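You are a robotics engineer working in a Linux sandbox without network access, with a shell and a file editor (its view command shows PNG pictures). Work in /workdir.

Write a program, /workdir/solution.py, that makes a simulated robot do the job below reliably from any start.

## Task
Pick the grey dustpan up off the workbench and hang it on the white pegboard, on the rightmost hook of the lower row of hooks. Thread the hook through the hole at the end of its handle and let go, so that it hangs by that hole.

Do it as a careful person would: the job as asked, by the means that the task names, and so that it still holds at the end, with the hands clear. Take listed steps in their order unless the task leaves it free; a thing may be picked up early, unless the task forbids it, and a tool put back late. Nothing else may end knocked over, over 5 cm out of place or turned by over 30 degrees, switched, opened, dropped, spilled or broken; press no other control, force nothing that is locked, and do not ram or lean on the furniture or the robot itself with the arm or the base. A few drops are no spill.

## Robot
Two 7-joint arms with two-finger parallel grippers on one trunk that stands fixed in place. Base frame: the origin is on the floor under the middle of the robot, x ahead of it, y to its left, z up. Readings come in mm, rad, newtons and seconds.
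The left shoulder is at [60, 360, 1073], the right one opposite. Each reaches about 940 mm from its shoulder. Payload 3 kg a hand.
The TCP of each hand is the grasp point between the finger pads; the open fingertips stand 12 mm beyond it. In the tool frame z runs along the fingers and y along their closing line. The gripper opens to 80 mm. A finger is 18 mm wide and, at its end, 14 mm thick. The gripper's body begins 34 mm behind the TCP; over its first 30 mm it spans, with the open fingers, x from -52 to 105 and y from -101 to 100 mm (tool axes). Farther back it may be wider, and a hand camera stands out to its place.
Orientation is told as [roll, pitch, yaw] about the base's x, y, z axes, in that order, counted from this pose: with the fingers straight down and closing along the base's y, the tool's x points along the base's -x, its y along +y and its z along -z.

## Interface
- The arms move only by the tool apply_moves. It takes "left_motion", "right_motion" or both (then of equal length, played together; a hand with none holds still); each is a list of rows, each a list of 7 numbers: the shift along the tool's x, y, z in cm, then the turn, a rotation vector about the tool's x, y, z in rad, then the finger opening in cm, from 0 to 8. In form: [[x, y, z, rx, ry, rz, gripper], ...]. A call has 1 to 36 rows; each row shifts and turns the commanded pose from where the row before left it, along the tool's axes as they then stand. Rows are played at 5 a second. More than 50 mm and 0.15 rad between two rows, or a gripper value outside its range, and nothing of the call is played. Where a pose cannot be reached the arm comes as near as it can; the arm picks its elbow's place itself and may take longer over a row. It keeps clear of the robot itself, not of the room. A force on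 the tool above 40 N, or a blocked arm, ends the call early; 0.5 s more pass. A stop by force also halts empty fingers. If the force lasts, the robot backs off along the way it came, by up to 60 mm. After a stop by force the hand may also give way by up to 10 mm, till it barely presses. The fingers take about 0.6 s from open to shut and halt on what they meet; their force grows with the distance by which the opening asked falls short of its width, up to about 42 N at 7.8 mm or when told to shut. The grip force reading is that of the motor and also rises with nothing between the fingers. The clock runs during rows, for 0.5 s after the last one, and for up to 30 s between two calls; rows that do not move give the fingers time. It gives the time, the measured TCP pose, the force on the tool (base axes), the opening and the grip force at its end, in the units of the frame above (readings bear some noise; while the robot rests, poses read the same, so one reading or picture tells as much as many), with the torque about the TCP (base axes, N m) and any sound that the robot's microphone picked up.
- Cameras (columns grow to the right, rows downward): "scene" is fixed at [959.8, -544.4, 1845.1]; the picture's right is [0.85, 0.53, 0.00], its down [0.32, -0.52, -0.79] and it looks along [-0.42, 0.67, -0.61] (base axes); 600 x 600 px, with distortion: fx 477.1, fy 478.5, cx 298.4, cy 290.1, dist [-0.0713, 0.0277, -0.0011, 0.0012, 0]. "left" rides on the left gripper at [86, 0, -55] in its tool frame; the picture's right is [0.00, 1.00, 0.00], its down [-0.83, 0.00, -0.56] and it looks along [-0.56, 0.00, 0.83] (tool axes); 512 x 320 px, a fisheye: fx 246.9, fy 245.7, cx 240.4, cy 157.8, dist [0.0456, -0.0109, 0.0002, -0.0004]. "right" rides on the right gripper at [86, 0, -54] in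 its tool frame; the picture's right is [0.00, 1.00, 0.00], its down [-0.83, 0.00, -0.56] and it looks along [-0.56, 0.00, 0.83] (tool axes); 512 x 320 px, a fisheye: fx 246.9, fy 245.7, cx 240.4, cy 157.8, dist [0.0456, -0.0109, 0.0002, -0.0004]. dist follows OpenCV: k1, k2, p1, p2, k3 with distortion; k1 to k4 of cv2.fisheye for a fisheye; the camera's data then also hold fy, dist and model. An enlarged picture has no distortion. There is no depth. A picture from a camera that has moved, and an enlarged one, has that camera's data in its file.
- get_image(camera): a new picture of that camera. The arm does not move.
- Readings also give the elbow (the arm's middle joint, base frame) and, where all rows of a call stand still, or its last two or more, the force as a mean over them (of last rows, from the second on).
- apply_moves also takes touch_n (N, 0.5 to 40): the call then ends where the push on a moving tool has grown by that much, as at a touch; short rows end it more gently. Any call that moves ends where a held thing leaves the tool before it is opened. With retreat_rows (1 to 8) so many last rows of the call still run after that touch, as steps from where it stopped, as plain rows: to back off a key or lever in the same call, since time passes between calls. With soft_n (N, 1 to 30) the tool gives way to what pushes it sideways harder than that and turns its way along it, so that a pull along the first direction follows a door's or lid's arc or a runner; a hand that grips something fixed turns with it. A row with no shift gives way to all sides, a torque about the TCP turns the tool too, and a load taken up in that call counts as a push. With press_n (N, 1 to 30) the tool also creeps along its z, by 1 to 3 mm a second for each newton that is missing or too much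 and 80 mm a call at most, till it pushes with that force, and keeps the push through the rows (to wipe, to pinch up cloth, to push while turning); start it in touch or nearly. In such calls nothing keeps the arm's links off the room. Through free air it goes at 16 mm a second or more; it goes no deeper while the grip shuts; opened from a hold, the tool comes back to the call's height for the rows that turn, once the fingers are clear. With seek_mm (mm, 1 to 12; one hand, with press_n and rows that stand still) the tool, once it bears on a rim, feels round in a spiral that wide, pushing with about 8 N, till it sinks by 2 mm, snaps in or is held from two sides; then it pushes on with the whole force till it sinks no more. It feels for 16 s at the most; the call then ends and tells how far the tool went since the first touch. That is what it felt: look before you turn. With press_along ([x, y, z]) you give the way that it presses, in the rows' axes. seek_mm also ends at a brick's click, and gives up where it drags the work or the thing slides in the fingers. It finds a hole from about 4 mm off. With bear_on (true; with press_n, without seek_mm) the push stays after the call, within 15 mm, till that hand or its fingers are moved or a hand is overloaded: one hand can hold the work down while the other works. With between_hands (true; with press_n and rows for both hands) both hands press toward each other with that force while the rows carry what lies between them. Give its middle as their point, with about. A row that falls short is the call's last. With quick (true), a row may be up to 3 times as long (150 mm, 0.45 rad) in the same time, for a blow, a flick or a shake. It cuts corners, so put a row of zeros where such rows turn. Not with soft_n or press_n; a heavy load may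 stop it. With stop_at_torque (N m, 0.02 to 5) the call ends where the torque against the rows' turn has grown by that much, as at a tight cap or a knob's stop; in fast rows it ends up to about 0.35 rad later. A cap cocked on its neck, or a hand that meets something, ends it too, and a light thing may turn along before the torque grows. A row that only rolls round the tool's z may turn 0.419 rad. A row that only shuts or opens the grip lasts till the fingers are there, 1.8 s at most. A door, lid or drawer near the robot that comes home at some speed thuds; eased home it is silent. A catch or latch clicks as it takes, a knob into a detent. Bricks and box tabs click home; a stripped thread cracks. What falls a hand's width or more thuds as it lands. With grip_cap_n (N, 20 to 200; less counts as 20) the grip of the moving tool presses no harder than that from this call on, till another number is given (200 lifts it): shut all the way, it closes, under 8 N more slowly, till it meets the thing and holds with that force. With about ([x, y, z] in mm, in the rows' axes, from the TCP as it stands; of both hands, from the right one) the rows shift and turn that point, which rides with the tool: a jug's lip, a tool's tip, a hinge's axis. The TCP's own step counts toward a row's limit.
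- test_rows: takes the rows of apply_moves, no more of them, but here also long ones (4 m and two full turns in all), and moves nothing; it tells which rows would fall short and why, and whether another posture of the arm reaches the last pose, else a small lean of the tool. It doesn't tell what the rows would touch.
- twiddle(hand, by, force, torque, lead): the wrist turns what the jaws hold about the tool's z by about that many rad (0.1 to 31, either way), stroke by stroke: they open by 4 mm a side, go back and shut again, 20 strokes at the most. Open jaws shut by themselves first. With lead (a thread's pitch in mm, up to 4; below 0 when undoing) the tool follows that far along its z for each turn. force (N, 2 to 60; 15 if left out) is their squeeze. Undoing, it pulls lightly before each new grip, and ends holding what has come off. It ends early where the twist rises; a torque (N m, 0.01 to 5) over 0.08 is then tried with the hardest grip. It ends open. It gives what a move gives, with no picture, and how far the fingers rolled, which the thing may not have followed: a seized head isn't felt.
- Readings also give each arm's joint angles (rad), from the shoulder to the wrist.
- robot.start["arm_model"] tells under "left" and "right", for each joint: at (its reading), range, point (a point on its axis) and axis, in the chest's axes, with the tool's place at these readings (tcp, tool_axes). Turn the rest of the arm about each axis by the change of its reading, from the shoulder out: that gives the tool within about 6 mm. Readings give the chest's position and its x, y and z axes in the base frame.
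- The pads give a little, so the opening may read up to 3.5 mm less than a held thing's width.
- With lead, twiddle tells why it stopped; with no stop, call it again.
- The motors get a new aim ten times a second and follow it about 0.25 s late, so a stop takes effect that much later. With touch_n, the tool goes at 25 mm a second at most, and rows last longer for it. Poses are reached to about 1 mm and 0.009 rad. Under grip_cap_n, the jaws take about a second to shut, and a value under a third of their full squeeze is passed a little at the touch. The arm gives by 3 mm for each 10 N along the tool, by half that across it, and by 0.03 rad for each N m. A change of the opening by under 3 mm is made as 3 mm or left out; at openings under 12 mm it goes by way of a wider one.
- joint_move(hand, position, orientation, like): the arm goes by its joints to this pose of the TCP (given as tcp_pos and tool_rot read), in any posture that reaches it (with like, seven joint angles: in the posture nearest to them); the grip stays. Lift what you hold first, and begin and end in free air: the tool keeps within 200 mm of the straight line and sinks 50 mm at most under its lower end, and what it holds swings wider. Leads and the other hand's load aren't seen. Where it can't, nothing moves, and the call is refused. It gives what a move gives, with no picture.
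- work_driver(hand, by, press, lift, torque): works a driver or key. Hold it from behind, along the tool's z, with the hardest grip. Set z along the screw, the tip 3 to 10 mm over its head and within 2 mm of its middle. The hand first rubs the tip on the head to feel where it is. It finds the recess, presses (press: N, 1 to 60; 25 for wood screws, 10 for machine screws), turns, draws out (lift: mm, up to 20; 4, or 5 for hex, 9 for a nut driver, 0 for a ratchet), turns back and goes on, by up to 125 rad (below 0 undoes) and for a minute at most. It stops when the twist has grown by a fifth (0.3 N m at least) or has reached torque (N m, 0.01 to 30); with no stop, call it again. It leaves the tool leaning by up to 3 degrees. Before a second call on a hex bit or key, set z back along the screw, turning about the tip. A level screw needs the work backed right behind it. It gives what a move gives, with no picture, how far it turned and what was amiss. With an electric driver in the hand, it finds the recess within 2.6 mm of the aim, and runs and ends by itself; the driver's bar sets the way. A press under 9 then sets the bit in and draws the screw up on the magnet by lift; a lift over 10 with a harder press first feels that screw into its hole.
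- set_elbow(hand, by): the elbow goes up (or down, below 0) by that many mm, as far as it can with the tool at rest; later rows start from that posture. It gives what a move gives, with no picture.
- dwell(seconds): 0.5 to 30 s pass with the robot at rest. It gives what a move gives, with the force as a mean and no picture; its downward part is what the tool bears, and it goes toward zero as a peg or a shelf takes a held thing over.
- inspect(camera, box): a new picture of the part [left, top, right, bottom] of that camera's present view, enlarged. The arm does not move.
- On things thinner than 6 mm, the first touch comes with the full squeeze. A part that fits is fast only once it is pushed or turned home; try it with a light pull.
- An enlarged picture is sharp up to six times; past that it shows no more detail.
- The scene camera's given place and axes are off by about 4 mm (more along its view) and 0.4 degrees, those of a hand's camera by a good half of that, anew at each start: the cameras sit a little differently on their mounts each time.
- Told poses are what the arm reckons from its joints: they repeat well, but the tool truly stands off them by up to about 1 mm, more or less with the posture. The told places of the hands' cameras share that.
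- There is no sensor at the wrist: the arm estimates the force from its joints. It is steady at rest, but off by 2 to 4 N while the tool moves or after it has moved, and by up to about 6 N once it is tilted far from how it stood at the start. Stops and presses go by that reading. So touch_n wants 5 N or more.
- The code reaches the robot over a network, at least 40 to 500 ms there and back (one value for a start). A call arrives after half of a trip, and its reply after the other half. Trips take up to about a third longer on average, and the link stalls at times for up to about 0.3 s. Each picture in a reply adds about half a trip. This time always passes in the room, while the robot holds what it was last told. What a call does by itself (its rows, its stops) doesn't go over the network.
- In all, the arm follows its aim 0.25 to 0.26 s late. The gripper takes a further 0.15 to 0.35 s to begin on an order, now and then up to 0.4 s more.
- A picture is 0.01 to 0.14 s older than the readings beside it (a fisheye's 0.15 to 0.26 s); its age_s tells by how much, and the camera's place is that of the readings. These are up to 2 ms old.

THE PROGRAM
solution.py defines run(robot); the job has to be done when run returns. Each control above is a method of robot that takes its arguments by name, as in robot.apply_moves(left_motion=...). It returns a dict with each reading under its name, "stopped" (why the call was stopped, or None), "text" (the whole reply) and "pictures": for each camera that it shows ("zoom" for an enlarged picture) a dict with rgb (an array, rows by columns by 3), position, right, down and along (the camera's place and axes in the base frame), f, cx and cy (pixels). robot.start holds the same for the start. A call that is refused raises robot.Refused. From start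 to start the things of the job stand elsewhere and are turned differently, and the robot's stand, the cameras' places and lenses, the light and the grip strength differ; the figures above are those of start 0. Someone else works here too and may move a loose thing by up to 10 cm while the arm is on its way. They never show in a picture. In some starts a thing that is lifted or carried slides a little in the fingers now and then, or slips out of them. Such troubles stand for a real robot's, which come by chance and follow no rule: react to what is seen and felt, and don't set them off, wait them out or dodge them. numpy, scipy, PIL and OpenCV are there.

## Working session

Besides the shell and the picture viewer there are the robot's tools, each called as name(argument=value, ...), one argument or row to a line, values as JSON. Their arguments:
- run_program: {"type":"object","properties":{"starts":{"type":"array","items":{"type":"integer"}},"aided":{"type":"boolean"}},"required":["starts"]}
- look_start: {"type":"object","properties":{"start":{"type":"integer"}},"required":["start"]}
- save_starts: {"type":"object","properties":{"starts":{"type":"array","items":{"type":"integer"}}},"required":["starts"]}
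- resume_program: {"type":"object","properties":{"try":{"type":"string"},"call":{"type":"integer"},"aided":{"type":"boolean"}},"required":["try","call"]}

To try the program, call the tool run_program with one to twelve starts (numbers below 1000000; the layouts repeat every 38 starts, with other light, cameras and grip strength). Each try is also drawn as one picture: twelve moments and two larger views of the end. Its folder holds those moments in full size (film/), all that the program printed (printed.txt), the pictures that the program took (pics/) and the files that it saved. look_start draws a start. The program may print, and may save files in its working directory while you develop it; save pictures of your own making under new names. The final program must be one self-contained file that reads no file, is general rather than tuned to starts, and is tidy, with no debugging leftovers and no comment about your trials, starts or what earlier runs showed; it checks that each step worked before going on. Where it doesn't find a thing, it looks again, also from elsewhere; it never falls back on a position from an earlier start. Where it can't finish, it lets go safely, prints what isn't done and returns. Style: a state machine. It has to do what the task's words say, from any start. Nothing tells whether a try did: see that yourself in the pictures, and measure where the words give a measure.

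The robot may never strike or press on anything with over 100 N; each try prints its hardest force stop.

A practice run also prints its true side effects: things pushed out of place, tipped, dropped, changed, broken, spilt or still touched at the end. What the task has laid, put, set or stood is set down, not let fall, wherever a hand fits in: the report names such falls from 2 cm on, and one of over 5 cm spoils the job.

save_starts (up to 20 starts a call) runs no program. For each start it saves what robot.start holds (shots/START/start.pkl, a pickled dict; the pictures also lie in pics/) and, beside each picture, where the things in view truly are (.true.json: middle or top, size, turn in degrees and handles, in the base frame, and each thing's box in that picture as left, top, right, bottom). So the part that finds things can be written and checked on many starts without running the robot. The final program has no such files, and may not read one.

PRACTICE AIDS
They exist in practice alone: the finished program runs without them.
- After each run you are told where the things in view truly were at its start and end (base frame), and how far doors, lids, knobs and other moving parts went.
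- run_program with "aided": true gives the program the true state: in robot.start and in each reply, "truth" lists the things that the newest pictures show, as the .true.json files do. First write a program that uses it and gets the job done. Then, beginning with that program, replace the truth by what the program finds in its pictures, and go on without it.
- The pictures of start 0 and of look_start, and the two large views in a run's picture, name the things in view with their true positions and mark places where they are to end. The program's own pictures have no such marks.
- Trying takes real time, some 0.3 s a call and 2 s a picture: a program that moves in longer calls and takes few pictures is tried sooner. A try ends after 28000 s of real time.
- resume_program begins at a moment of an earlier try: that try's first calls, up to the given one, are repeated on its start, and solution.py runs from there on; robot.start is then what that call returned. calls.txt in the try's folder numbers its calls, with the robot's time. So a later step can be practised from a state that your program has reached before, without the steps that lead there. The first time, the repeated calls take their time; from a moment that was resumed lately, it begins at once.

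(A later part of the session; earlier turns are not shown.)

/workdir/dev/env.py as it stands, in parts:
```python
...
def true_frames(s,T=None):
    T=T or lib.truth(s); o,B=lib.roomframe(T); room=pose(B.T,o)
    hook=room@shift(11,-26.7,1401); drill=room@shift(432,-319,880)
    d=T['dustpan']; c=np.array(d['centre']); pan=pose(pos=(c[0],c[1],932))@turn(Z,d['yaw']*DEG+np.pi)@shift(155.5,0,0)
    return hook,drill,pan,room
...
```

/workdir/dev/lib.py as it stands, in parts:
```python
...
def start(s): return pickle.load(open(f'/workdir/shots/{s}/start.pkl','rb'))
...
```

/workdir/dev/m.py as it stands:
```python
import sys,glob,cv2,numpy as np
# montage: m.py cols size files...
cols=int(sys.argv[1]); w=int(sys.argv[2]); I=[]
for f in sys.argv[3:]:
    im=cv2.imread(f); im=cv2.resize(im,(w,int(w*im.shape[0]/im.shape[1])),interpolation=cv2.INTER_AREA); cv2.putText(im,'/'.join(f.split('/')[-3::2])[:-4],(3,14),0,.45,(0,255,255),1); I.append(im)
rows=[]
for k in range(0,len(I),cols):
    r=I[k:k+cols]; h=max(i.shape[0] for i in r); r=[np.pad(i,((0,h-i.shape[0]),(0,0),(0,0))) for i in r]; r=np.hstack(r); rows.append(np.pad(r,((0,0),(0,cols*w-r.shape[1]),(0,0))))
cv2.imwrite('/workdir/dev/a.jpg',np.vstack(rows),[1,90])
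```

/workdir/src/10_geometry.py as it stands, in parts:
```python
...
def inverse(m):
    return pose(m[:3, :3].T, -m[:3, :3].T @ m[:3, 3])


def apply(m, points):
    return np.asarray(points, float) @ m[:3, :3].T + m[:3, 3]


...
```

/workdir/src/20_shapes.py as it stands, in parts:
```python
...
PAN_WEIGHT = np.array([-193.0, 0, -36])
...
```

View /workdir/start0/pics/000_scene.png

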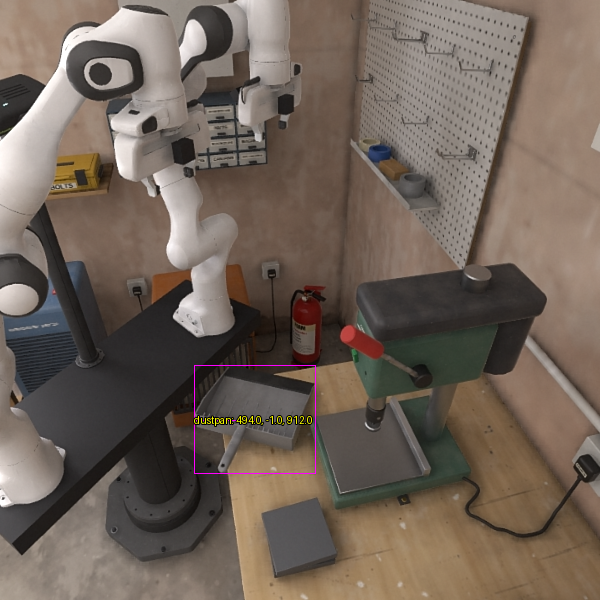

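```bash
cd /workdir && cat dev/aided.py; ls runs/020_start0 runs/015_start0; cat dev/lib.py | head -60
```

```text
GRIPS = [(along, lean * DEG) for along in (-70, -60, -78) for lean in (15, 5, 25)]
HOVER = 90.0
class Job:
    def __init__(self, robot):
        self.rig = Rig(robot)
        T={t['name']:t for t in robot.start['truth']}
        self.T=T
        self.read_truth()
    def read_truth(self):
        for t in self.rig.robot.get_image(camera='scene').get('truth',[]): self.T[t['name']]=t
        h=self.T['bottom right pegboard hook']; room=pose(pos=(*h['top'][:2],0))@turn(Z,h['yaw']*DEG)
        self.hook=room@shift(11,-26.7,1401); self.drill=room@shift(432,-319,880)
        d=self.T['dustpan']; c=d['centre']; self.pan=pose(pos=(c[0],c[1],932))@turn(Z,d['yaw']*DEG+np.pi)@shift(157,0,0)
    def space(self, hand, opening, load=None, pan=True, hooks=True):
        rig=self.rig; other=HANDS[hand=='left']
        c,r,_=rig.arms[other].shape(rig.joints(other),np.vstack([HAND_BALLS,finger_balls(80)]))
        wall=[SHELF_BOX,(-2000,2000,HOOK_OUT-3,400,-1400,1000)]
        if hooks: wall.append((-800,60,-14,HOOK_OUT,-215,500))
        obs=[(self.drill,DRILL_BOXES),(self.hook,wall),(np.eye(4),STAND_BOXES+UNSEEN_BOXES+[(200,2000,-2000,2000,0,880)])]
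        if pan and load is None: obs.append((self.pan,PAN_BOXES))
        return Space(rig.arms[hand],obs,np.c_[c[0],r],opening,load)
    def travel(self,hand,target,goals=None,load=None):
        rig=self.rig
        for attempt in range(3):
            sp=self.space(hand,rig.width(hand),load); q=rig.joints(hand); t0=time.time()
            if goals is None:
                _,g=sp.postures([target],24,q); sc=np.minimum(sp.clearance(g),50)/25+np.minimum(sp.arm.slack(g),.3)*5-np.linalg.norm(g-q,axis=1); g=g[np.argsort(-sc)]
            else: g=goals
            for goal in g[:3]:
                path=sp.route(q,goal)
                print('route',None if path is None else len(path),np.round(goal-q,2),round(time.time()-t0,1))
                if path is not None: break
            else: raise Setback('no route')
            if rig.swing(hand,path,target): return
            if load is not None and rig.width(hand)<10: raise Dropped()
        raise Setback('travel')
    def hang_options(self,hand,grip,aside):
        sp=self.space(hand,22,inverse(grip),hooks=False); sp.other=np.array([[0,0,0,1.]])
        way=[self.hook@p@grip for p in [START(aside),over_tip(15,aside)]+threading(aside)]
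        way=np.array(way+[way[-1]@shift(0,0,-50)])
        _,q=sp.postures(way[:1],30)
        if not len(q): return q,np.zeros(0)
        _,sl,rm=sp.trace(q,np.tile(way,(len(q),1,1,1)))
        return q,np.minimum.reduce([sl*100,rm[0]-15,np.full(len(q),25)])
    def pick_options(self,hand):
        sp=self.space(hand,40,pan=False); sp.other=np.array([[0,0,0,1.]])
        tg=[self.pan@grip_on_handle(*g) for g in GRIPS]
        idx,q=sp.postures(tg,24)
        if not len(q): return idx,q,np.zeros(0)
        ways=np.array([[shift(0,0,z)@tg[i] for z in np.linspace(0,HOVER,4)[1:]] for i in idx])
        q,sl,rm=sp.trace(q,ways)
        return idx,q,np.minimum.reduce([sl*100,rm[0]-15,rm[1]*1.5,np.full(len(q),25)])
def START(aside): return shift(0,-45,15)@over_tip(35,aside)
import time
def run(robot):
    np.set_printoptions(precision=2,suppress=True,linewidth=170)
    j=Job(robot); rig=j.rig; aside=12*DEG
    sc={h:max([-99,*j.hang_options(h,grip_on_handle(-70,5*DEG),aside)[1],*j.hang_options(h,grip_on_handle(-70,25*DEG),aside)[1]]) for h in HANDS}
    hand=max(sc,key=sc.get); other=HANDS[hand=='left']; print(sc)
    j.travel(other,pose(FINGERS_DOWN,(330,440 if other=='left' else -440,1450)))
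    for attempt in range(5):
      try:
        j.read_truth()
        idx,q,s=j.pick_options(hand); best=None
        for i in set(idx):
            grip=grip_on_handle(*GRIPS[i]); hq,hs=j.hang_options(hand,grip,aside)
            if not len(hq): continue
            pq,ps=q[idx==i],s[idx==i]
            tot=np.minimum(ps[:,None],hs[None])+.2*(ps[:,None]+hs[None])-2*np.linalg.norm(pq[:,None]-hq[None],axis=2)-np.linalg.norm(pq-rig.joints(hand),axis=1)[:,None]-.5*i
            a,b=np.unravel_index(tot.argmax(),tot.shape)
            if best is None or tot[a,b]>best[0]: best=(tot[a,b],i,pq[a],hq[b],ps[a],hs[b])
        print(best); _,i,pq,hq,_,_=best; grip=grip_on_handle(*GRIPS[i])
        rig.set_fingers(hand,80)
        j.travel(hand,shift(0,0,HOVER)@j.pan@grip,[pq])
        w=rig.picture(hand); rig.enlarge(hand,w,apply(j.pan,[(20,0,0),(-130,0,0)]))
        old=j.pan; j.read_truth()
        if gap(old,j.pan)[0]>5: print('moved',gap(old,j.pan)); continue
        rig.set_fingers(hand,40)
        rig.glide(hand,shift(0,0,25)@j.pan@grip,20)
        w=rig.picture(hand); rig.enlarge(hand,w,apply(j.pan,[(20,0,0),(-130,0,0)]))
        rig.glide(hand,j.pan@grip,8,touch_n=10)
        rig.set_fingers(hand,0); print('width',rig.width(hand),rig.force(hand))
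        w=rig.picture(hand); rig.enlarge(hand,w,apply(j.pan,[(20,0,0),(-40,0,0)]))
        if not rig.glide(hand,shift(0,0,HOVER)@j.pan@grip,15): print('lost at',rig.tool(hand)[:3,3]); raise Dropped()
        w=rig.picture(hand); rig.enlarge(hand,w,apply(rig.tool(hand)@inverse(grip),[(20,0,0),(-40,0,0)]))
        j.travel(hand,j.hook@START(aside)@grip,[hq],inverse(grip))
        w=rig.picture(hand); rig.enlarge(hand,w,apply(rig.tool(hand)@inverse(grip),[(20,0,0),(-40,0,0)]))
        rig.glide(hand,j.hook@over_tip(20,aside)@grip,10)
        w=rig.picture(hand); rig.enlarge(hand,w,apply(rig.tool(hand)@inverse(grip),[(20,0,0),(-40,0,0)]))
        rig.rest(.5)
        break
      except Dropped:
        print('dropped at',rig.tool(hand)[:3,3]); rig.rest(2)
    print('t',rig.reading['time_s'])
runs/015_start0:
calls.txt
film
film.png
pics
printed.txt
solution.py

runs/020_start0:
calls.txt
film
film.png
pics
printed.txt
solution.py
import numpy as np, cv2, pickle
from scipy.spatial.transform import Rotation as Rot
R0=np.diag([-1.,1.,-1.])
def rpy2R(r): return Rot.from_euler('xyz',r).as_matrix()@R0
def R2rpy(R): return Rot.from_matrix(R@R0.T).as_euler('xyz')
def unit(v): v=np.asarray(v,float); return v/np.linalg.norm(v)
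class Cam:
    def __init__(s,p):
        s.p=p; s.rgb=p.get('rgb'); s.pos=np.array(p['position'],float)
        R=np.array([p['right'],p['down'],p['along']],float); u,_,vt=np.linalg.svd(R); s.R=u@vt
        s.K=np.array([[p['f'],0,p['cx']],[0,p.get('fy',p['f']),p['cy']],[0,0,1.]])
        s.model=p.get('model'); s.D=np.array(p['dist'],float) if p.get('dist') is not None else None
    def proj(s,P):
        P=np.asarray(P,float); c=(P-s.pos)@s.R.T
        x,y,z=c[...,0],c[...,1],c[...,2]
        if s.model=='fisheye':
            r=np.hypot(x,y)+1e-12; t=np.arctan2(r,z); k=s.D; t2=t*t
            d=t*(1+t2*(k[0]+t2*(k[1]+t2*(k[2]+t2*k[3]))))/r; a,b=x*d,y*d
        else:
            a,b=x/z,y/z
            if s.D is not None:
                k1,k2,p1,p2,k3=s.D; r2=a*a+b*b; g=1+r2*(k1+r2*(k2+r2*k3))
                a,b=a*g+2*p1*a*b+p2*(r2+2*a*a),b*g+p1*(r2+2*b*b)+2*p2*a*b
        return np.stack([s.K[0,0]*a+s.K[0,2],s.K[1,1]*b+s.K[1,2]],-1)
    def ray(s,uv):
        uv=np.asarray(uv,float).reshape(-1,1,2)
        if s.model=='fisheye': n=cv2.fisheye.undistortPoints(uv,s.K,s.D)
        else: n=cv2.undistortPoints(uv,s.K,s.D)
        n=n.reshape(-1,2); d=np.c_[n,np.ones(len(n))]@s.R
        return d/np.linalg.norm(d,axis=1,keepdims=True)
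    def onplane(s,uv,p0,n):
        d=s.ray(uv); t=((np.asarray(p0)-s.pos)@n)/(d@n); return s.pos+d*t[:,None]
def tri(cams,uvs):
    A=np.zeros((3,3));b=np.zeros(3);ds=[]
    for c,uv in zip(cams,uvs):
        d=c.ray(uv)[0]; M=np.eye(3)-np.outer(d,d); A+=M;b+=M@c.pos;ds.append(M)
    X=np.linalg.solve(A,b); return X,[np.linalg.norm(M@(X-c.pos)) for M,c in zip(ds,cams)]
def loadpic(path):
    import json
    p=json.load(open(path[:-4]+'.json')); p['rgb']=cv2.imread(path)[:,:,::-1].copy(); return p
def rodr(a,t):
    K=np.array([[0,-a[2],a[1]],[a[2],0,-a[0]],[-a[1],a[0],0]]); return np.eye(3)+np.sin(t)*K+(1-np.cos(t))*K@K
class Arm:
    def __init__(s,start,hand):
        m=start['arm_model'][hand]; s.q0=np.array(m['at']); s.lim=np.array(m['range']); c=np.array(start['chest position'])
        s.P=np.array(m['point'])+c; s.A=np.array([unit(a) for a in m['axis']]); s.t=np.array(m['tcp'])+c
        u,_,vt=np.linalg.svd(np.array(m['tool_axes']).T); s.R=u@vt
    def fk(s,q):
        R=np.eye(3);t=np.zeros(3);P=[];A=[]
        for i in range(7):
            P.append(R@s.P[i]+t);A.append(R@s.A[i])
            Ri=rodr(s.A[i],q[i]-s.q0[i]); t=R@(s.P[i]-Ri@s.P[i])+t; R=R@Ri
        return R@s.t+t,R@s.R,np.array(P),np.array(A)
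    def ik(s,p,R,q,it=100,m=0.03):
        q=np.array(q,float)
        for _ in range(it):
            t,Rr,P,A=s.fk(q); e=np.r_[(p-t)/300,Rot.from_matrix(R@Rr.T).as_rotvec()]
            if np.abs(e).max()<1e-3: return q,True
            J=np.r_[np.cross(A,t-P).T/300,A.T]
            dq=J.T@np.linalg.solve(J@J.T+.003*np.eye(6),e); dq*=min(1,.4/np.abs(dq).max())
```

```bash
cd /workdir && OMP_NUM_THREADS=1 python3 - <<'E'
import sys; sys.path.insert(0,'dev')
from env import *
for s in range(38):
    hook,drill,pan,room=true_frames(s); st=lib.start(s)
    pr=inverse(room)@pan; w=apply(pan,PAN_WEIGHT)
    print(s,'hook',hook[:3,3].round(),'yaw',round(np.degrees(np.arctan2(hook[1,0],hook[0,0]))),'drill',drill[:2,3].round(),'hole',pan[:2,3].round(),'pyaw',round(np.degrees(np.arctan2(pan[1,0],pan[0,0]))),'w room',apply(inverse(room),w)[:2].round(),'ryaw',round(np.degrees(np.arctan2(pr[1,0],pr[0,0]))), 'L',np.round(st['left_tcp_pos']),'R',np.round(st['right_tcp_pos']))
E
```

```text
0 hook [ 687.  575. 1401.] yaw -45 drill [778.  71.] hole [ 537. -150.] pyaw -74 w room [ 249. -552.] ryaw -29 L [ 336.  350. 1473.] R [ 335.   25. 1472.]
1 hook [ 652.  539. 1401.] yaw -45 drill [743.  35.] hole [494. 152.] pyaw 81 w room [ 287. -568.] ryaw 126 L [ 225.  344. 1473.] R [ 573. -360. 1306.]
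2 hook [ 616.  363. 1401.] yaw -45 drill [ 707. -141.] hole [555. -58.] pyaw 36 w room [ 235. -558.] ryaw 81 L [ 332.  353. 1474.] R [ 335.  -12. 1474.]
3 hook [ 687.  504. 1401.] yaw -45 drill [778.  -0.] hole [703.  86.] pyaw 16 w room [ 225. -480.] ryaw 61 L [ 250.  327. 1495.] R [ 573. -360. 1306.]
4 hook [ 687.  504. 1401.] yaw -45 drill [778.  -0.] hole [ 750. -192.] pyaw -2 w room [ 407. -606.] ryaw 43 L [ 326.  360. 1473.] R [ 336.  -13. 1473.]
5 hook [ 652.  539. 1401.] yaw -45 drill [743.  35.] hole [ 665. -118.] pyaw -7 w room [ 333. -601.] ryaw 38 L [ 322.  361. 1473.] R [ 573. -360. 1306.]
6 hook [ 723.  610. 1401.] yaw -45 drill [814. 106.] hole [701.  47.] pyaw -13 w room [ 230. -543.] ryaw 32 L [ 320.  364. 1474.] R [ 573. -360. 1306.]
7 hook [ 758.  575. 1401.] yaw -45 drill [849.  71.] hole [718. -66.] pyaw -34 w room [ 247. -545.] ryaw 11 L [ 226.  342. 1474.] R [ 335.   26. 1473.]
8 hook [ 792. -179. 1401.] yaw -90 drill [ 500. -600.] hole [ 256. -573.] pyaw -97 w room [ 214. -539.] ryaw -7 L [ 335.   29. 1473.] R [ 340. -406. 1473.]
9 hook [ 758.  575. 1401.] yaw -45 drill [849.  71.] hole [762. -31.] pyaw 4 w room [ 316. -598.] ryaw 49 L [ 305.  378. 1473.] R [ 335.   13. 1473.]
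10 hook [ 616.  362. 1401.] yaw -45 drill [ 707. -142.] hole [ 455. -356.] pyaw -82 w room [ 251. -533.] ryaw -37 L [ 284.  295. 1513.] R [ 333.  -43. 1473.]
11 hook [ 723.  539. 1401.] yaw -45 drill [814.  35.] hole [748. -84.] pyaw -10 w room [ 312. -560.] ryaw 35 L [ 352.  429. 1474.] R [ 574. -361. 1306.]
12 hook [ 792.  -80. 1401.] yaw -90 drill [ 500. -501.] hole [ 595. -244.] pyaw 6 w room [ 195. -416.] ryaw 96 L [ 328.   73. 1495.] R [ 343. -226. 1473.]
13 hook [ 723.  610. 1401.] yaw -45 drill [814. 106.] hole [626. 246.] pyaw 54 w room [ 231. -543.] ryaw 99 L [ 238.  335. 1523.] R [ 573. -360. 1305.]
14 hook [ 687.  575. 1401.] yaw -45 drill [778.  71.] hole [572. 204.] pyaw 66 w room [ 262. -550.] ryaw 111 L [ 233.  337. 1473.] R [ 573. -360. 1306.]
15 hook [ 616.  363. 1401.] yaw -45 drill [ 707. -141.] hole [ 501. -312.] pyaw -63 w room [ 223. -526.] ryaw -18 L [ 342.  344. 1473.] R [ 335.  -22. 1472.]
16 hook [ 687.  575. 1401.] yaw -45 drill [778.  71.] hole [598. 218.] pyaw 52 w room [ 224. -534.] ryaw 97 L [ 273.  306. 1495.] R [ 573. -360. 1306.]
17 hook [ 842. -129. 1401.] yaw -90 drill [ 550. -550.] hole [ 400. -529.] pyaw -67 w room [ 233. -545.] ryaw 23 L [ 332.   53. 1474.] R [ 344. -342. 1473.]
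18 hook [ 652.  539. 1401.] yaw -45 drill [743.  35.] hole [552. 144.] pyaw 43 w room [ 213. -570.] ryaw 88 L [ 270.  310. 1522.] R [ 335.   21. 1473.]
19 hook [ 687.  504. 1401.] yaw -45 drill [778.  -0.] hole [468.  51.] pyaw 103 w room [ 341. -605.] ryaw 148 L [ 292.  387. 1473.] R [ 336.    2. 1473.]
20 hook [ 758.  575. 1401.] yaw -45 drill [849.  71.] hole [750. -43.] pyaw -24 w room [ 263. -539.] ryaw 21 L [ 263.  315. 1514.] R [ 335.    0. 1473.]
21 hook [ 687.  575. 1401.] yaw -45 drill [778.  71.] hole [631. -46.] pyaw -31 w room [ 224. -552.] ryaw 14 L [ 283.  297. 1506.] R [ 336.    4. 1473.]
22 hook [ 687.  433. 1401.] yaw -45 drill [778. -71.] hole [405.  16.] pyaw 126 w room [ 297. -552.] ryaw 171 L [ 322.  362. 1474.] R [ 335.   13. 1473.]
23 hook [ 687.  504. 1401.] yaw -45 drill [778.  -0.] hole [ 648. -266.] pyaw -51 w room [ 336. -579.] ryaw -6 L [ 326.  359. 1474.] R [ 335.   24. 1473.]
24 hook [ 687.  575. 1401.] yaw -45 drill [778.  71.] hole [657. 145.] pyaw 54 w room [ 325. -543.] ryaw 99 L [ 313.  370. 1474.] R [ 335.   24. 1473.]
25 hook [ 758.  575. 1401.] yaw -45 drill [849.  71.] hole [652. -84.] pyaw -47 w room [ 209. -561.] ryaw -2 L [ 282.  394. 1474.] R [ 334.   30. 1472.]
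26 hook [ 616.  363. 1401.] yaw -45 drill [ 707. -141.] hole [ 405. -470.] pyaw -136 w room [ 455. -572.] ryaw -91 L [ 270.  200. 1509.] R [ 324.  -87. 1473.]
27 hook [ 616.  362. 1401.] yaw -45 drill [ 707. -142.] hole [ 345. -257.] pyaw -115 w room [ 192. -475.] ryaw -70 L [ 320.  257. 1473.] R [ 335.  -38. 1473.]
28 hook [ 792.  -80. 1401.] yaw -90 drill [ 500. -501.] hole [ 492. -303.] pyaw -4 w room [ 220. -519.] ryaw 86 L [ 333.   40. 1474.] R [ 334. -239. 1474.]
29 hook [ 722.  539. 1401.] yaw -45 drill [813.  35.] hole [ 644. -254.] pyaw -62 w room [ 333. -587.] ryaw -17 L [ 342.  344. 1474.] R [ 335.   24. 1473.]
30 hook [ 723.  539. 1401.] yaw -45 drill [814.  35.] hole [487. -56.] pyaw -107 w room [ 174. -444.] ryaw -62 L [ 309.  373. 1473.] R [ 573. -360. 1307.]
31 hook [ 723.  610. 1401.] yaw -45 drill [814. 106.] hole [708. -23.] pyaw -28 w room [ 264. -541.] ryaw 17 L [ 283.  394. 1495.] R [ 573. -360. 1306.]
32 hook [ 687.  575. 1401.] yaw -45 drill [778.  71.] hole [671. 127.] pyaw 27 w room [ 257. -539.] ryaw 72 L [ 181.  283. 1473.] R [ 336.    9. 1473.]
33 hook [ 723.  610. 1401.] yaw -45 drill [814. 106.] hole [650. 208.] pyaw 39 w room [ 224. -555.] ryaw 84 L [ 304.  378. 1474.] R [ 573. -360. 1306.]
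34 hook [ 758.  575. 1401.] yaw -45 drill [849.  71.] hole [415. 106.] pyaw 139 w room [ 293. -588.] ryaw -176 L [ 226.  342. 1474.] R [ 573. -360. 1306.]
35 hook [ 723.  539. 1401.] yaw -45 drill [814.  35.] hole [ 736. -194.] pyaw -25 w room [ 357. -602.] ryaw 20 L [ 342.  344. 1473.] R [ 573. -360. 1306.]
36 hook [ 792.  -80. 1401.] yaw -90 drill [ 500. -501.] hole [ 374. -489.] pyaw -66 w room [ 244. -523.] ryaw 24 L [ 328.   74. 1474.] R [ 362. -323. 1473.]
37 hook [ 792. -179. 1401.] yaw -90 drill [ 500. -600.] hole [ 238. -386.] pyaw -171 w room [ 188. -390.] ryaw -81 L [ 336.   -1. 1473.] R [ 313. -265. 1473.]
```

```bash
cd /workdir && awk '/^def run/,0' runs/020_start0/solution.py; echo -------; awk '/^def run/,0' runs/015_start0/solution.py; echo ------; cat dev/t13.py dev/t15.py; cat runs/020_start0/printed.txt | head -30
```

```text
def run(robot):
    rows=[[0,0,0,0,0,0,0]]*8
    r=robot.apply_moves(left_motion=rows,right_motion=rows)
    print('GRIP',r['left_gripper_width'],r['left_gripper_force'],r['right_gripper_force'])
-------
def run(robot):
    np.set_printoptions(precision=2,suppress=True,linewidth=170)
    rig=Rig(robot); aside=12*DEG; hand='left' if rig.width('left')<40 else 'right'; rig.opening[hand]=0
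    grip=grip_on_handle(-70,15*DEG)
    hook=rig.tool(hand)@inverse(over_tip(20,aside)@grip); hook=pose(pos=hook[:3,3])@turn(Z,round(np.arctan2(hook[1,0],hook[0,0])/DEG/45)*45*DEG)
    def say(n): print(n,(inverse(hook)@rig.tool(hand)@inverse(grip))[:3,3],'F',rig.force(hand)@hook[:3,:3],rig.reading[hand+'_ft_torque'],rig.width(hand))
    def look():
        w=rig.picture(hand); rig.enlarge(hand,w,apply(rig.tool(hand)@inverse(grip),[(20,0,0),(-40,0,0)]))
    for h in (12,6,0,-5):
        rig.glide(hand,hook@over_tip(h,aside)@grip,3); say(h)
    look()
    for i,p in enumerate(threading(aside)):
        rig.glide(hand,hook@p@grip,3,.04); say(i)
        if i%3==2: look()
    s=rig.picture('scene'); rig.enlarge('scene',s,apply(hook,[(0,0,60),(0,0,-380)]))
    rig.set_fingers(hand,28); say('open28'); look()
    rig.set_fingers(hand,50); say('open'); look()
    rig.rest(1)
    rig.enlarge('scene',s,apply(hook,[(0,0,60),(0,0,-380)]))
    rig.glide(hand,rig.aim[hand]@shift(0,0,-50),10); say('back'); look()
    rig.glide(hand,hook@shift(0,-100,0)@inverse(hook)@rig.aim[hand],20); say('back'); rig.picture(hand)
    rig.rest(3); rig.enlarge('scene',s,apply(hook,[(0,0,60),(0,0,-380)]))
------
# fit dimensions of the hook and the handle
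from env import *
def shape_fit(make,p0,views,frames,spread,reaches):
    p=np.zeros(len(spread)); spread=np.array(spread,float); n=len(p0)
    for reach in reaches:
        R=[];W=[];w=[]
        def draw(p): 
            o=make(p0+p[:n]); return [drawn(o,v,f) for v,f in zip(views,frames(p[n:]))]
        d0=draw(p); dn=[draw(p+.01*c) for c in np.diag(spread)]
        for i,v in enumerate(views):
            m,nr,s=d0[i]; px=max(1.2,reach*v.focal[0]/np.linalg.norm(frames(p[n:])[i][:3,3]-v.place))
            off,worth=nearest_edges(v,m[s],nr[s],px)
            R.append(np.array([((d[i][0]-m)*nr).sum(1)[s] for d in dn]).T*100/px); W.append(off/px); w.append(worth)
        R=np.vstack(R);W=np.concatenate(W);w=np.concatenate(w); st=np.zeros(len(p))
        for sc in(2,1,.5):
            H=R.T*w/(1+((W-R@st)/sc)**2); st=np.linalg.solve(H@R+np.eye(len(p)),H@W-p/spread)
        p+=st*spread
    print('share',w.mean()); return p0+p[:n],p[n:]
def fixed(corners,counts,radii=0.0,facing=(0,0,0)):
    corners=np.asarray(corners,float); k=np.c_[corners,np.broadcast_to(radii,corners.shape)]; o=[]
    for a,b,c in zip(k,k[1:],counts):
        e=np.linspace(a,b,c+1); o.append(np.c_[e[:-1],e[1:],np.tile(facing,(c,1))])
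    return np.vstack(o)
def ftube(c,n,r): return np.vstack([fixed(c,n,s*np.asarray(r)) for s in(1,-1)])
if __name__=='__main__':
  def make(p):
    gap_,r,rise,L,dz,py,x0,x1,z0,z1=p; d=np.array([0,-np.cos(rise),np.sin(rise)]); o=[]
    for x in(0,-gap_):
        s=np.array([x,0,0]); o+=[ftube([s+3*d,s+(L-1)*d],[8],r),ftube([s+np.array([0,79,dz])*.05,s+np.array([0,79,dz])*.9],[24],r),fixed([s+L*d-X*1.2,s+L*d+X*1.2],[2])]
    o.append(fixed([(x0,py,z0),(x0,py,z1),(x1,py,z1),(x1,py,z0),(x0,py,z0)],[8,10,8,10]))
    return np.vstack(o)
  p0=np.array([22,2.5,64*DEG,19.6,-3.7,81.5,-29,7,-8.5,18.5]); items=[]
  for run,s in(('016_start1',1),('016_start2',2),('016_start17',17)):
    vs=[V(f) for f in zooms(run)[6:]]; hook=true_frames(s)[0]
    fr=lambda q:[v.pose@inverse(nudge(q[6:]))@inverse(v.pose)@hook@nudge(q[:6]) for v in vs]
    p,q=shape_fit(make,p0,vs,fr,[1,.3,.05,1,1,2,1,1,1,1]+[3,3,3,.001,.001,.02]+[3,3,3,.005,.005,.005],[3,3,2,2,1.5,1,1,.7,.5,.5,.4])
    print(p,p[2]/DEG,q[:3],q[3:6]/DEG,q[6:9],q[9:]/DEG)
    items+=[(v,(make(p),f)) for v,f in list(zip(vs,fr(q)))[-4:]]
  show(items,4,480)
from t13 import *
HX=np.array([13.2,8.2,5.5,0,-25,-55,-85,-110]); HW=np.array([2.25,9.0,10.15,10.3,11.1,11.7,11.75,11.0])
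H=ftube(np.c_[HX,0*HX,HX*.093],[6,3,4,12,12,12,8],np.c_[0*HX,HW,HW*1.05])
names='back lip lipin half rim floor kink endx endz liph backz hx hr hz r0 r1 rw rz'.split()
def make(p):
    back,lip,lipin,half,rim,floor,kink,endx,endz,liph,backz,hx,hr,hz,r0,r1,rw,rz=p; o=[H]
    o+=[fixed([(lip,-liph,floor+1),(lip,liph,floor+1)],[24]),fixed([(lipin,-115,floor+3),(lipin,115,floor+3)],[24])]
    for s in(1,-1):
        o+=[fixed([(back,s*half,rim),(kink,s*half,rim),(endx,s*half,endz)],[6,16]),fixed([(back,s*half,floor),(endx,s*half,floor)],[20],facing=(0,s,0)),
            fixed([(back,s*15,backz),(back,s*half,backz)],[14]),fixed([(back,s*15,floor),(back,s*half,floor)],[14],facing=(1,0,0)),fixed([(back,s*half,floor),(back,s*half,rim)],[6],facing=(1,s,0))]
    a=np.linspace(0,2*np.pi,21); o+=[fixed(np.c_[hx+hr*np.cos(a),hr*np.sin(a),hz+0*a],[1]*20),fixed([(r0,rw,rz),(r0,-rw,rz),(r1,-rw,rz),(r1,rw,rz),(r0,rw,rz)],[5]*4)]
    return np.vstack(o)
p0=np.array([-112.5,-327,-284,122,-2,-52,-162,-315,-45,120,-4,0,4.2,0,-5.9,5,4.5,6.5])
vs=[];grp=[];P=[]
for g,(run,s) in enumerate((('014_start0',0),('014_start5',5),('014_start12',12),('013_start34',34))):
    P.append(true_frames(s)[2]@shift(1.5,0,0)); z=zooms(run)
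    fs=z[:3]+[f.replace('_zoom','_right' if s==12 else '_left') for f in []] if g<3 else z
    if g<3: fs+=sorted(glob.glob(f'/workdir/runs/{run}/pics/*_{"right" if s==12 else "left"}.png'))[1:4]
    for f in fs: vs.append(V(f)); grp.append(g)
sh=[]
for g in range(4):
    i=grp.index(g); sh.append(best_shift(make(p0),vs[i+(g==3)],P[g],8,(-4,-2,0,2,4)))
print(np.array(sh))
fr=lambda q:[pose(pos=sh[g]+q[6*g:6*g+3]+q[24+3*i:27+3*i])@P[g]@nudge(np.r_[0,0,0,q[6*g+3:6*g+6]]) for i,g in enumerate(grp)]
p,q=shape_fit(make,p0,vs,fr,[3,3,3,2,3,3,5,5,3,2,3,1,.5,3,1,1,.5,3]+[3,3,3,.004,.004,.02]*4+[.3]*3*len(vs),[2,2,1.5,1.5,1,1,.7,.5,.5,.4,.4])
print(dict(zip(names,p.round(1)))); print(q[:24].reshape(4,6)*[1,1,1,57,57,57]+np.c_[sh,np.zeros((4,3))])
F=fr(q); show([(vs[i],(make(p),F[i])) for i in(0,1,2,8,12,14,28,29,30,3,15,11)],4,480)
GRIP 0.0 32.9 32.9
```

```bash
cd /workdir && awk '/^def run/,0' runs/016_start1/solution.py; cat runs/016_start1/printed.txt; tail -5 runs/016_start1/calls.txt | cut -c1-300; python3 dev/m.py 3 420 $(ls runs/016_start1/pics/*_zoom.png | head -9)
```

```text
def run(robot):
    np.set_printoptions(precision=2,suppress=True,linewidth=170)
    j=Job(robot); rig=j.rig; aside=12*DEG
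    rig.glide('left',pose(pos=rig.aim['left'][:3,3])@turn(Z,15*DEG)@turn(Y,-52*DEG)@pose(FINGERS_DOWN),40,.14)
    tiles(rig,'left')
    sc={h:max([-99,*j.hang_options(h,grip_on_handle(-70,5*DEG),aside)[1],*j.hang_options(h,grip_on_handle(-70,25*DEG),aside)[1]]) for h in HANDS}
    hand=max(sc,key=sc.get); other=HANDS[hand=='left']; print(sc)
    j.travel(other,pose(FINGERS_DOWN,(330,400 if other=='left' else -440,1450)))
    H=lambda *p: apply(j.hook,p)
    j.travel(hand,looking_at(H(-130,83,-30),H(-130,-300,-110),-Z)); tiles(rig,hand)
    for az,el,up in ((-35,-20,-1),(35,-20,-1),(-35,-15,1),(35,-15,1),(-40,20,1),(35,25,1),(-15,55,1)):
        c=H(-11,30,3); d=j.hook[:3,:3]@turn(Z,az*DEG)[:3,:3]@turn(X,-el*DEG)[:3,:3]@-Y
        try: j.travel(hand,looking_at(c,c+175*d,up*Z))
        except Setback as e: print(az,el,e); continue
        w=rig.picture(hand); rig.enlarge(hand,w,apply(j.hook,lattice([-45,25],[-25,83],[-20,32])))
    print('t',rig.reading['time_s'])
{'left': np.float64(25.0), 'right': -99}
route 2 [-0.05 -0.45 -0.09 -0.02 -0.08  0.46 -0.17] 0.0
route 2 [-0.02  0.29 -0.15  0.39 -0.91 -0.62  0.87] 0.0
route 2 [ 0.64  0.4  -0.77 -0.43  0.01 -0.62 -0.55] 0.0
route 5 [ 0.18  0.65  0.21 -0.61 -0.38  1.37  1.07] 0.5
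route 5 [ 0.7   0.98 -1.41  0.81 -1.43 -0.16 -0.64] 0.5
swing stopped: None [ 0.63 -0.05 -0.36  1.88 -1.83  1.41  1.28] [ 0.87 -0.06 -0.59  1.88 -1.84  1.43  1.27]
route 5 [ 0.65  1.04 -1.5   0.5  -0.91 -0.05 -0.34] 0.4
swing stopped: None [ 1.56  0.75 -2.2   2.89 -2.78  1.59  0.67] [ 1.29  1.15 -1.88  2.85 -2.54  1.38  1.01]
route 2 [-0.28  0.24  0.33 -0.51  0.04 -0.22  0.26] 0.0
swing stopped: stopped (left hand): the force on the tool passed its limit at 40 N (the readings are from after the stop); the commanded pose is now the measured one [ 1.46  0.53 -1.84  2.5  -2.28  1.48  0.38] [ 1.28  0.99 -1.86  2.38 -2.74  1.37  0.93]
-35 -15 travel
route 5 [-0.21  0.15  0.37 -0.51  0.41 -0.02 -1.18] 0.4
route 5 [-0.14 -1.93  0.42  0.13 -0.81 -1.14 -0.76] 0.4
route 5 [-0.05  1.2   0.17 -0.31  0.96  1.29  0.14] 0.4
route 5 [-0.03 -0.83  0.17  0.16  0.18 -0.55 -0.76] 0.5
t 68.4
54 65.2 s joint_move
55 67.2 s joint_move
56 68.4 s joint_move
57 68.5 s get_image
58 68.7 s inspect
```

View /workdir/dev/a.jpg

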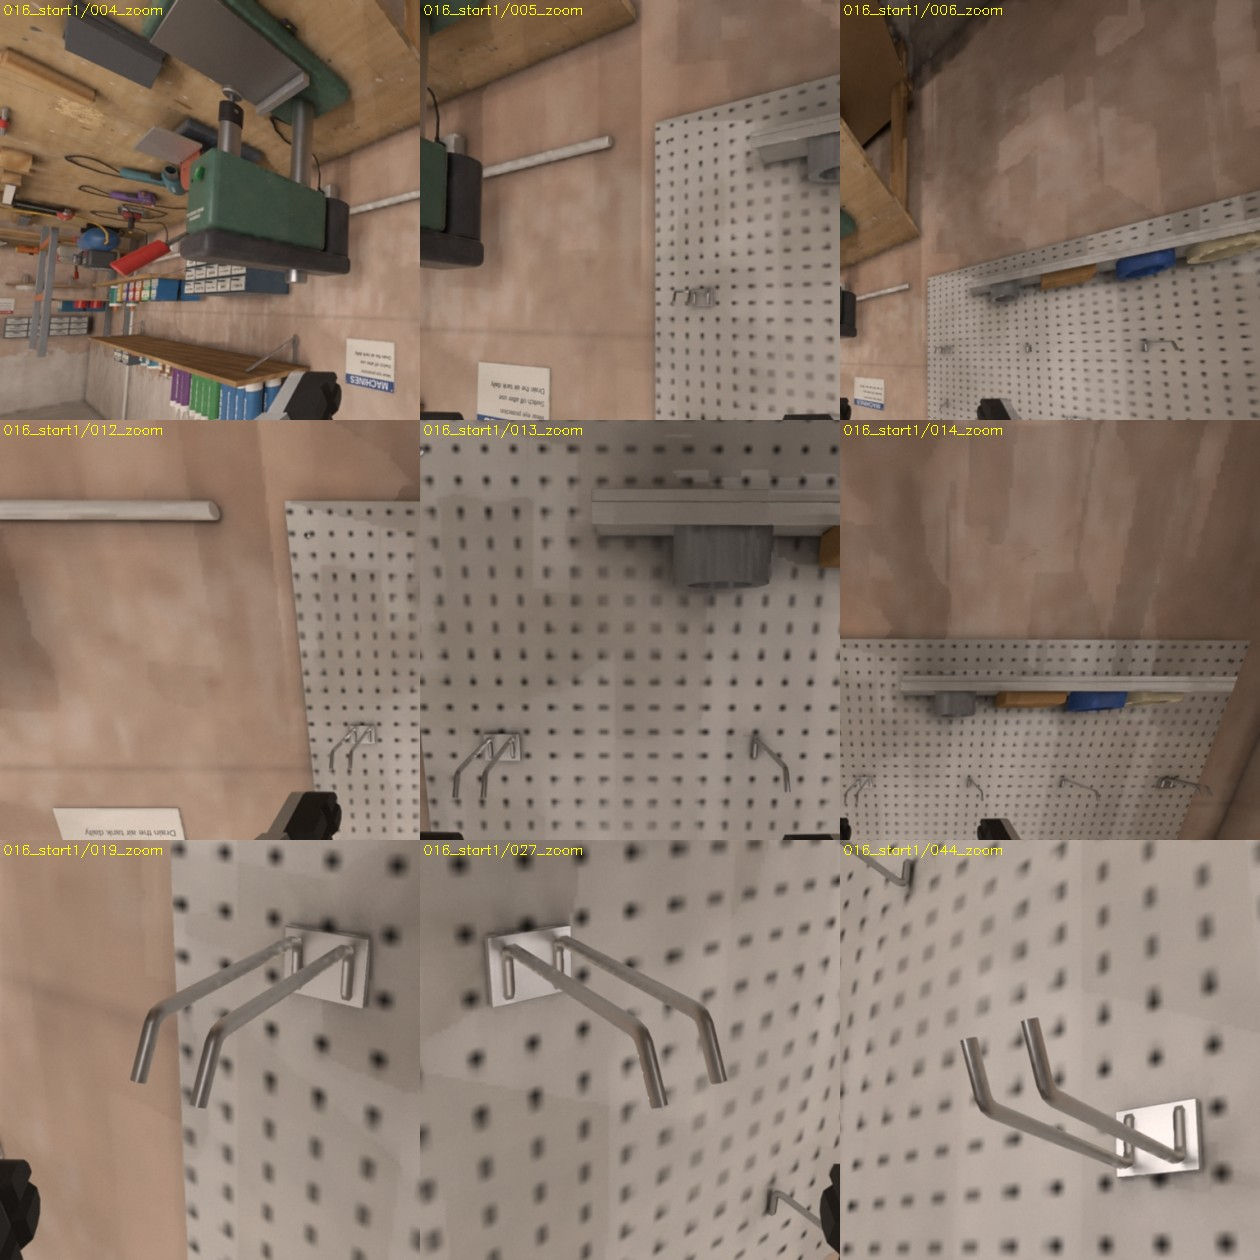

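```bash
cd /workdir && for r in 007_start34 008_start34 009_start34 010_start34 011_start34 013_start34; do echo == $r; cut -c1-220 runs/$r/printed.txt | head -40; done
```

```text
== 007_start34
go [ 482.2   47.3 1223. ] err [-0.7 -1.1  0. ] 0.004 q [0.342, 0.084, 0.325, 1.538, -0.042, 1.789, -0.052] F [0.0, -0.2, 1.9] [-0.07, -0.24, 0.15] w 80.0 0.0
go [ 482.2   47.3 1003. ] err [ 0.6  0.  -0.3] 0.002 q [0.34, 0.162, 0.316, 2.012, -0.07, 1.237, -0.026] F [0.3, 2.4, 1.5] [-0.19, -0.11, 0.17] w 49.9 0.0
go [482.2  47.3 923. ] err [-0.3  0.1  0.6] 0.004 q [0.349, 0.274, 0.305, 2.086, -0.112, 1.056, 0.007] F [0.9, 2.0, 2.6] [-0.38, -0.13, 0.28] w 49.9 0.0
[{'name': 'dustpan', 'centre': [532.0, 4.0, 912.0], 'size': [343.0, 245.0, 64.0], 'yaw': -41.0, 'tilt': 0, 'foot_top_z': [880.0, 944.0], 'handles': [[442.0, 82.0, 929.0]]}]
time_s: 8.5
left_tcp_pos: [481.8, 47.4, 923.7]
left_tool_rot: [0.0, 0.258, -0.715]
left_ft_force: [0.8, 2.1, 2.4]
left_mean force: [0.88, 1.95, 2.45]
left_ft_torque: [-0.44, -0.15, 0.26]
left_gripper_width: 22.1
left_gripper_force: 33.5
left_joint angles: [0.349, 0.274, 0.305, 2.086, -0.112, 1.056, 0.007]
left_elbow: [202.9, 281.9, 1356.0]
right_tcp_pos: [573.2, -359.8, 1306.2]
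right_tool_rot: [0.0, 0.0, 0.0]
right_ft_force: [-0.8, -0.1, 0.2]
right_mean force: [-0.95, -0.12, -0.04]
right_ft_torque: [0.12, -0.05, 0.09]
right_gripper_width: 80.0
right_gripper_force: 0.1
right_joint angles: [0.021, -0.099, -0.019, 1.58, -0.002, 1.663, 0.002]
right_elbow: [110.0, -360.9, 1396.1]
left joints allow a turn about the tool's z of: [4.189, -2.094]
chest position: [0.0, 0.1, 1073.2]
chest axes: [[1.0, 0.0, 0.0], [0.0, 1.0, 0.0], [0.0, 0.0, 1.0]]
[{'name': 'dustpan', 'centre': [533.0, 5.0, 912.0], 'size': [343.0, 245.0, 64.0], 'yaw': -41.0, 'tilt': 0, 'foot_top_z': [880.0, 944.0], 'handles': [[443.0, 83.0, 929.0]]}]
go [ 482.2   47.3 1023. ] err [ 0.5  0.1 -0.6] 0.01 q [0.339, 0.147, 0.319, 1.977, -0.063, 1.299, -0.03] F [-0.3, 3.2, -1.3] [-0.2, 0.11, 0.04] w 22.1 34.0
[{'name': 'dustpan', 'centre': [534.0, 5.0, 1009.0], 'size': [343.0, 245.0, 64.0], 'yaw': -41.0, 'tilt': 1, 'foot_top_z': [975.0, 1044.0], 'handles': [[444.0, 82.0, 1028.0]]}]
time_s: 12.5
left_tcp_pos: [482.5, 47.4, 1022.7]
left_tool_rot: [0.002, 0.262, -0.714]
left_ft_force: [-0.7, 1.1, -1.3]
left_mean force: [-0.56, 1.41, -1.35]
left_ft_torque: [-0.13, 0.12, 0.03]
left_gripper_width: 22.1
left_gripper_force: 34.2
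left_joint angles: [0.339, 0.14, 0.319, 1.986, -0.063, 1.285, -0.03]
left_elbow: [166.0, 294.9, 1375.2]
right_tcp_pos: [573.3, -359.8, 1306.2]
== 008_start34
go [ 467.8   59.8 1125. ] err [-1.4 -0.7 -0.4] 0.01 q [0.332, 0.009, 0.314, 1.878, -0.024, 1.522, -0.068] F [0.3, 1.7, 2.0] [-0.25, -0.08, 0.38] w 49.9 0.0
go [ 467.8   59.8 1005. ] err [ 1.1 -0.3  0.8] 0.009 q [0.333, 0.101, 0.312, 2.082, -0.047, 1.22, -0.042] F [-0.7, 1.1, 1.0] [-0.04, -0.3, 0.13] w 49.9 0.0
go [467.8  59.8 925. ] err [-0.2 -0.2 -0.3] 0.009 q [0.346, 0.227, 0.304, 2.149, -0.101, 1.045, 0.003] F [0.1, 1.9, 2.8] [-0.31, -0.17, 0.26] w 49.9 0.1
STOP stopped in row 4 (left hand): the held thing left the tool; the commanded pose is now the measured one
go [ 467.8   59.8 1325. ] err [   0.5   -0.5 -326.5] 0.007 q [0.337, 0.11, 0.314, 2.089, -0.058, 1.206, -0.031] F [0.1, 0.1, 1.4] [-0.11, -0.11, 0.13] w 0.0 24.5
go [ 466.9   60.6 1125. ] err [ 0.3 -0.1 -0.3] 0.009 q [0.33, -0.002, 0.312, 1.89, -0.019, 1.508, -0.056] F [0.8, 2.1, -0.4] [-0.41, -0.06, -0.04] w 49.9 0.0
go [ 466.9   60.6 1005. ] err [-1.5  0.4  0. ] 0.008 q [0.333, 0.099, 0.312, 2.086, -0.04, 1.23, -0.028] F [-1.5, 2.4, 2.9] [-0.28, -0.36, 0.11] w 49.9 0.0
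go [466.9  60.6 925. ] err [ 0.1 -0.5 -0.2] 0.005 q [0.344, 0.22, 0.304, 2.157, -0.094, 1.038, 0.014] F [0.7, 0.5, 0.6] [-0.06, -0.24, 0.04] w 49.9 0.1
STOP stopped in row 7 (left hand): the held thing left the tool; the commanded pose is now the measured one
go [ 466.9   60.6 1325. ] err [   0.     0.8 -274.5] 0.003 q [0.33, 0.047, 0.314, 2.026, -0.028, 1.332, -0.04] F [0.5, -0.1, -0.2] [-0.05, -0.21, 0.15] w 0.0 26.5
go [ 461.9   66.6 1125. ] err [-0.2  0.4 -0.4] 0.006 q [0.323, -0.026, 0.309, 1.92, -0.007, 1.504, -0.063] F [1.0, 2.9, 1.0] [-0.33, -0.13, 0.23] w 50.4 0.1
go [ 461.9   66.6 1005. ] err [0.1 0.2 0. ] 0.005 q [0.328, 0.077, 0.312, 2.114, -0.04, 1.218, -0.042] F [-0.5, 1.2, 0.2] [-0.07, -0.17, 0.07] w 50.4 0.1
go [461.9  66.6 925. ] err [-0.4  0.9 -0.4] 0.008 q [0.339, 0.201, 0.304, 2.185, -0.091, 1.033, 0.009] F [-0.5, 2.1, 3.2] [-0.15, -0.33, 0.13] w 50.4 0.1
go [ 461.9   66.6 1325. ] err [-1.5  0.2 -0.3] 0.009 q [0.344, 0.094, 0.326, 1.253, -0.049, 2.066, -0.045] F [1.4, 0.9, -0.4] [-0.07, 0.28, 0.35] w 22.1 34.1
go [ 591.   408.5 1417.7] err [-1.2  1.5 -1.5] 0.024 q [0.169, -0.302, -0.079, 1.73, -0.581, 1.237, -2.203] F [-0.2, -0.5, -0.2] [0.14, -0.26, 0.0] w 22.1 34.1
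go [ 697.1  465.  1417.7] err [ 0.3 -0.  -1.5] 0.013 q [0.117, 0.068, -0.169, 1.321, -0.469, 1.232, -2.368] F [1.1, 3.1, -0.5] [-0.09, -0.16, 0.01] w 22.1 34.5
go [ 633.5  528.7 1417.7] err [-0.3 -0.3 -0.4] 0.007 q [0.063, -0.138, -0.22, 1.573, -0.471, 1.134, -2.449] F [1.1, 1.0, 0.6] [-0.04, -0.11, -0.13] w 22.1 33.8
go [ 697.1  514.5 1417.7] err [-0.1 -0.1  0.9] 0.002 q [0.068, 0.075, -0.216, 1.325, -0.424, 1.171, -2.447] F [-0.6, 1.8, -0.6] [0.1, -0.21, -0.02] w 22.1 33.9
[{'name': 'dustpan', 'centre': [646.0, 465.0, 1368.0], 'size': [343.0, 245.0, 64.0], 'yaw': -135.0, 'tilt': 26, 'foot_top_z': [1265.0, 1470.0], 'handles': [[716.0, 536.0, 1434.0]]}]
== 009_start34
hole in tool [70.16064135  0.32809997 11.88626291]
above hole t,uu,m [ 0.2  0.8 15.5] F [-1.1  0.5  1.4] Tq t 0.01 22.1
in hole t,uu,m [ 0.7 -0.3  6.5] F [-0.   1.5 -0.7] Tq t -0.11 22.1
in hole t,uu,m [-0.2  0.3  0. ] F [-0.7  1.   2.4] Tq t -0.12 22.1
in hole t,uu,m [ 0.2 -0.7 -6.4] F [ 1.2  0.5 -0.2] Tq t -0.03 22.1
+uu hole t,uu,m [-0.3  1.9 -6.7] F [-2.5  0.3 -1.1] Tq t 0.14 22.1
+uu hole t,uu,m [ 0.3  2.1 -5.8] F [-1.6 -2.  -1. ] Tq t 0.13 22.1
+uu hole t,uu,m [ 0.2  2.1 -5.5] F [-2.5 -6.2 -1.3] Tq t 0.2 22.1
+uu hole t,uu,m [ 0.1  2.2 -5.8] F [ -4.2 -13.7  -1.5] Tq t 0.26 22.1
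+uu hole t,uu,m [ 0.2  2.2 -5.8] F [-2.4 -6.9 -0.4] Tq t -0.01 22.1
-uu hole t,uu,m [-0.8  0.6 -5.3] F [-0.3  1.3  0.7] Tq t 0.02 22.1
-uu hole t,uu,m [-0.5 -1.9 -6.8] F [-0.4  4.9  1.6] Tq t -0.01 22.1
-uu hole t,uu,m [-0.5 -2.  -6.9] F [ 0.6 11.2  0.7] Tq t -0.08 22.1
-uu hole t,uu,m [-0.5 -2.  -6.9] F [ 1.3 20.5 -1.4] Tq t -0.18 22.1
-uu hole t,uu,m [ 0.2 -1.8 -6.3] F [-0.9 10.9 -1.8] Tq t -0.04 22.1
+t hole t,uu,m [ 0.8 -1.9 -4.9] F [-3.7  3.7 -1.6] Tq t 0.01 22.1
+t hole t,uu,m [ 2.  -0.5 -4.8] F [-5.6 -0.6 -1.5] Tq t 0.28 22.1
+t hole t,uu,m [ 2.1  0.1 -5.2] F [-7.6 -1.2  0.4] Tq t 0.3 22.1
+t hole t,uu,m [ 2.2  0.  -7. ] F [-8.5 -2.4  0.5] Tq t 0.64 22.1
0 hole t,uu,m [ 2.4 -0.3 -7.2] F [-4.8 -0.1 -1.5] Tq t 0.33 22.1
-t hole t,uu,m [ 2.4 -0.5 -5.5] F [-1.6  1.3 -0.8] Tq t 0.08 22.1
-t hole t,uu,m [-2.1 -0.4 -5.4] F [1.7 0.3 0.3] Tq t 0.11 22.1
-t hole t,uu,m [-2.4 -0.  -4.8] F [ 4.6  0.7 -0.3] Tq t 0.04 22.1
-t hole t,uu,m [-2.1 -0.4 -6.3] F [ 5.5 -1.1  0.3] Tq t 0.22 22.1
0 hole t,uu,m [-2.2  0.8 -6.2] F [ 0.3 -0.  -1.3] Tq t 0.12 22.1
== 010_start34
above 0 hole t,uu,m [ 0.5  0.4 14.6] F [ 1.2 -0.  -0.6] Tq t 0.24 22.1
in 0 hole t,uu,m [ 0.5  0.8 -9. ] F [0.6 0.6 2. ] Tq t -0.02 22.1
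tilt 8 hole t,uu,m [ 0.8  0.6 -9.3] F [-0.9  0.9  1.5] Tq t -0.11 22.1
tilt 14 hole t,uu,m [ 0.6 -0.1 -9.1] F [-0.   0.2  0.5] Tq t -0.18 22.1
tilt 20 hole t,uu,m [ 0.6 -0.2 -8.6] F [1.  0.3 3.7] Tq t -0.23 22.1
tilt 26 hole t,uu,m [ 0.5 -3.5 -2.5] F [ -5.1 -11.3  13.3] Tq t -0.38 22.1
tilt 32 hole t,uu,m [ 0.6 -7.   3.3] F [ -7.7 -17.9  20.9] Tq t -0.16 22.1
== 011_start34
above 0 0.0 cmd [-15.2  31.1] hole t,n,z [  0.2 -14.6  30.7] F t,u,m [-1.1  0.5  0.4] Tq t 0.06 22.1
 0 0.0 cmd [-4.   8.2] hole t,n,z [ 0.4 -3.7  8.6] F t,u,m [-2.7 -0.2  0.1] Tq t 0.27 22.1
 8 7.9 cmd [-2.7  5.8] hole t,n,z [-0.1 -2.2  6.9] F t,u,m [-0.1  1.5  1.9] Tq t 0.49 22.1
 14 14.0 cmd [-1.7  4.3] hole t,n,z [ 0.1 -1.2  5.4] F t,u,m [-2.2  2.8  2.3] Tq t 0.06 22.1
 18 18.0 cmd [-1.2  3.7] hole t,n,z [ 0.7 -0.9  4.7] F t,u,m [1.9 3.7 3.5] Tq t 0.12 22.1
 22 21.8 cmd [-0.7  3.1] hole t,n,z [ 0.1 -0.1  3.8] F t,u,m [0.1 2.7 1.6] Tq t 0.23 22.1
 26 25.7 cmd [0.1 2.4] hole t,n,z [0.4 0.9 3.5] F t,u,m [-0.1  5.9  2.2] Tq t -0.01 22.1
 30.6 30.3 cmd [1.1 1.7] hole t,n,z [0.1 2.1 2.7] F t,u,m [-2.7  2.9  2. ] Tq t 0.35 22.1
 35 34.6 cmd [2.  1.1] hole t,n,z [-0.3  3.1  2.4] F t,u,m [-1.3  5.4  2.5] Tq t -0.01 22.1
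 39 38.7 cmd [2.9 0.7] hole t,n,z [-0.3  4.3  2.2] F t,u,m [-0.2  5.5  1.5] Tq t -0.01 22.1
 43 42.1 cmd [3.9 0.3] hole t,n,z [0.2 3.8 2. ] F t,u,m [-1.9  3.2  5.5] Tq t 0.28 22.1
 47 46.1 cmd [4.9 0. ] hole t,n,z [0.8 2.5 3.1] F t,u,m [-0.7  4.7 11.6] Tq t -0.01 22.2
 53 52.4 cmd [ 7.  -0.3] hole t,n,z [0.5 4.7 3.7] F t,u,m [ 0.5  7.4 12.9] Tq t -0.35 23.4
 55 55.0 cmd [15.  -0.6] hole t,n,z [0.5 5.9 3.3] F t,u,m [-6.3  2.6 27.2] Tq t -0.14 23.0
== 013_start34
```

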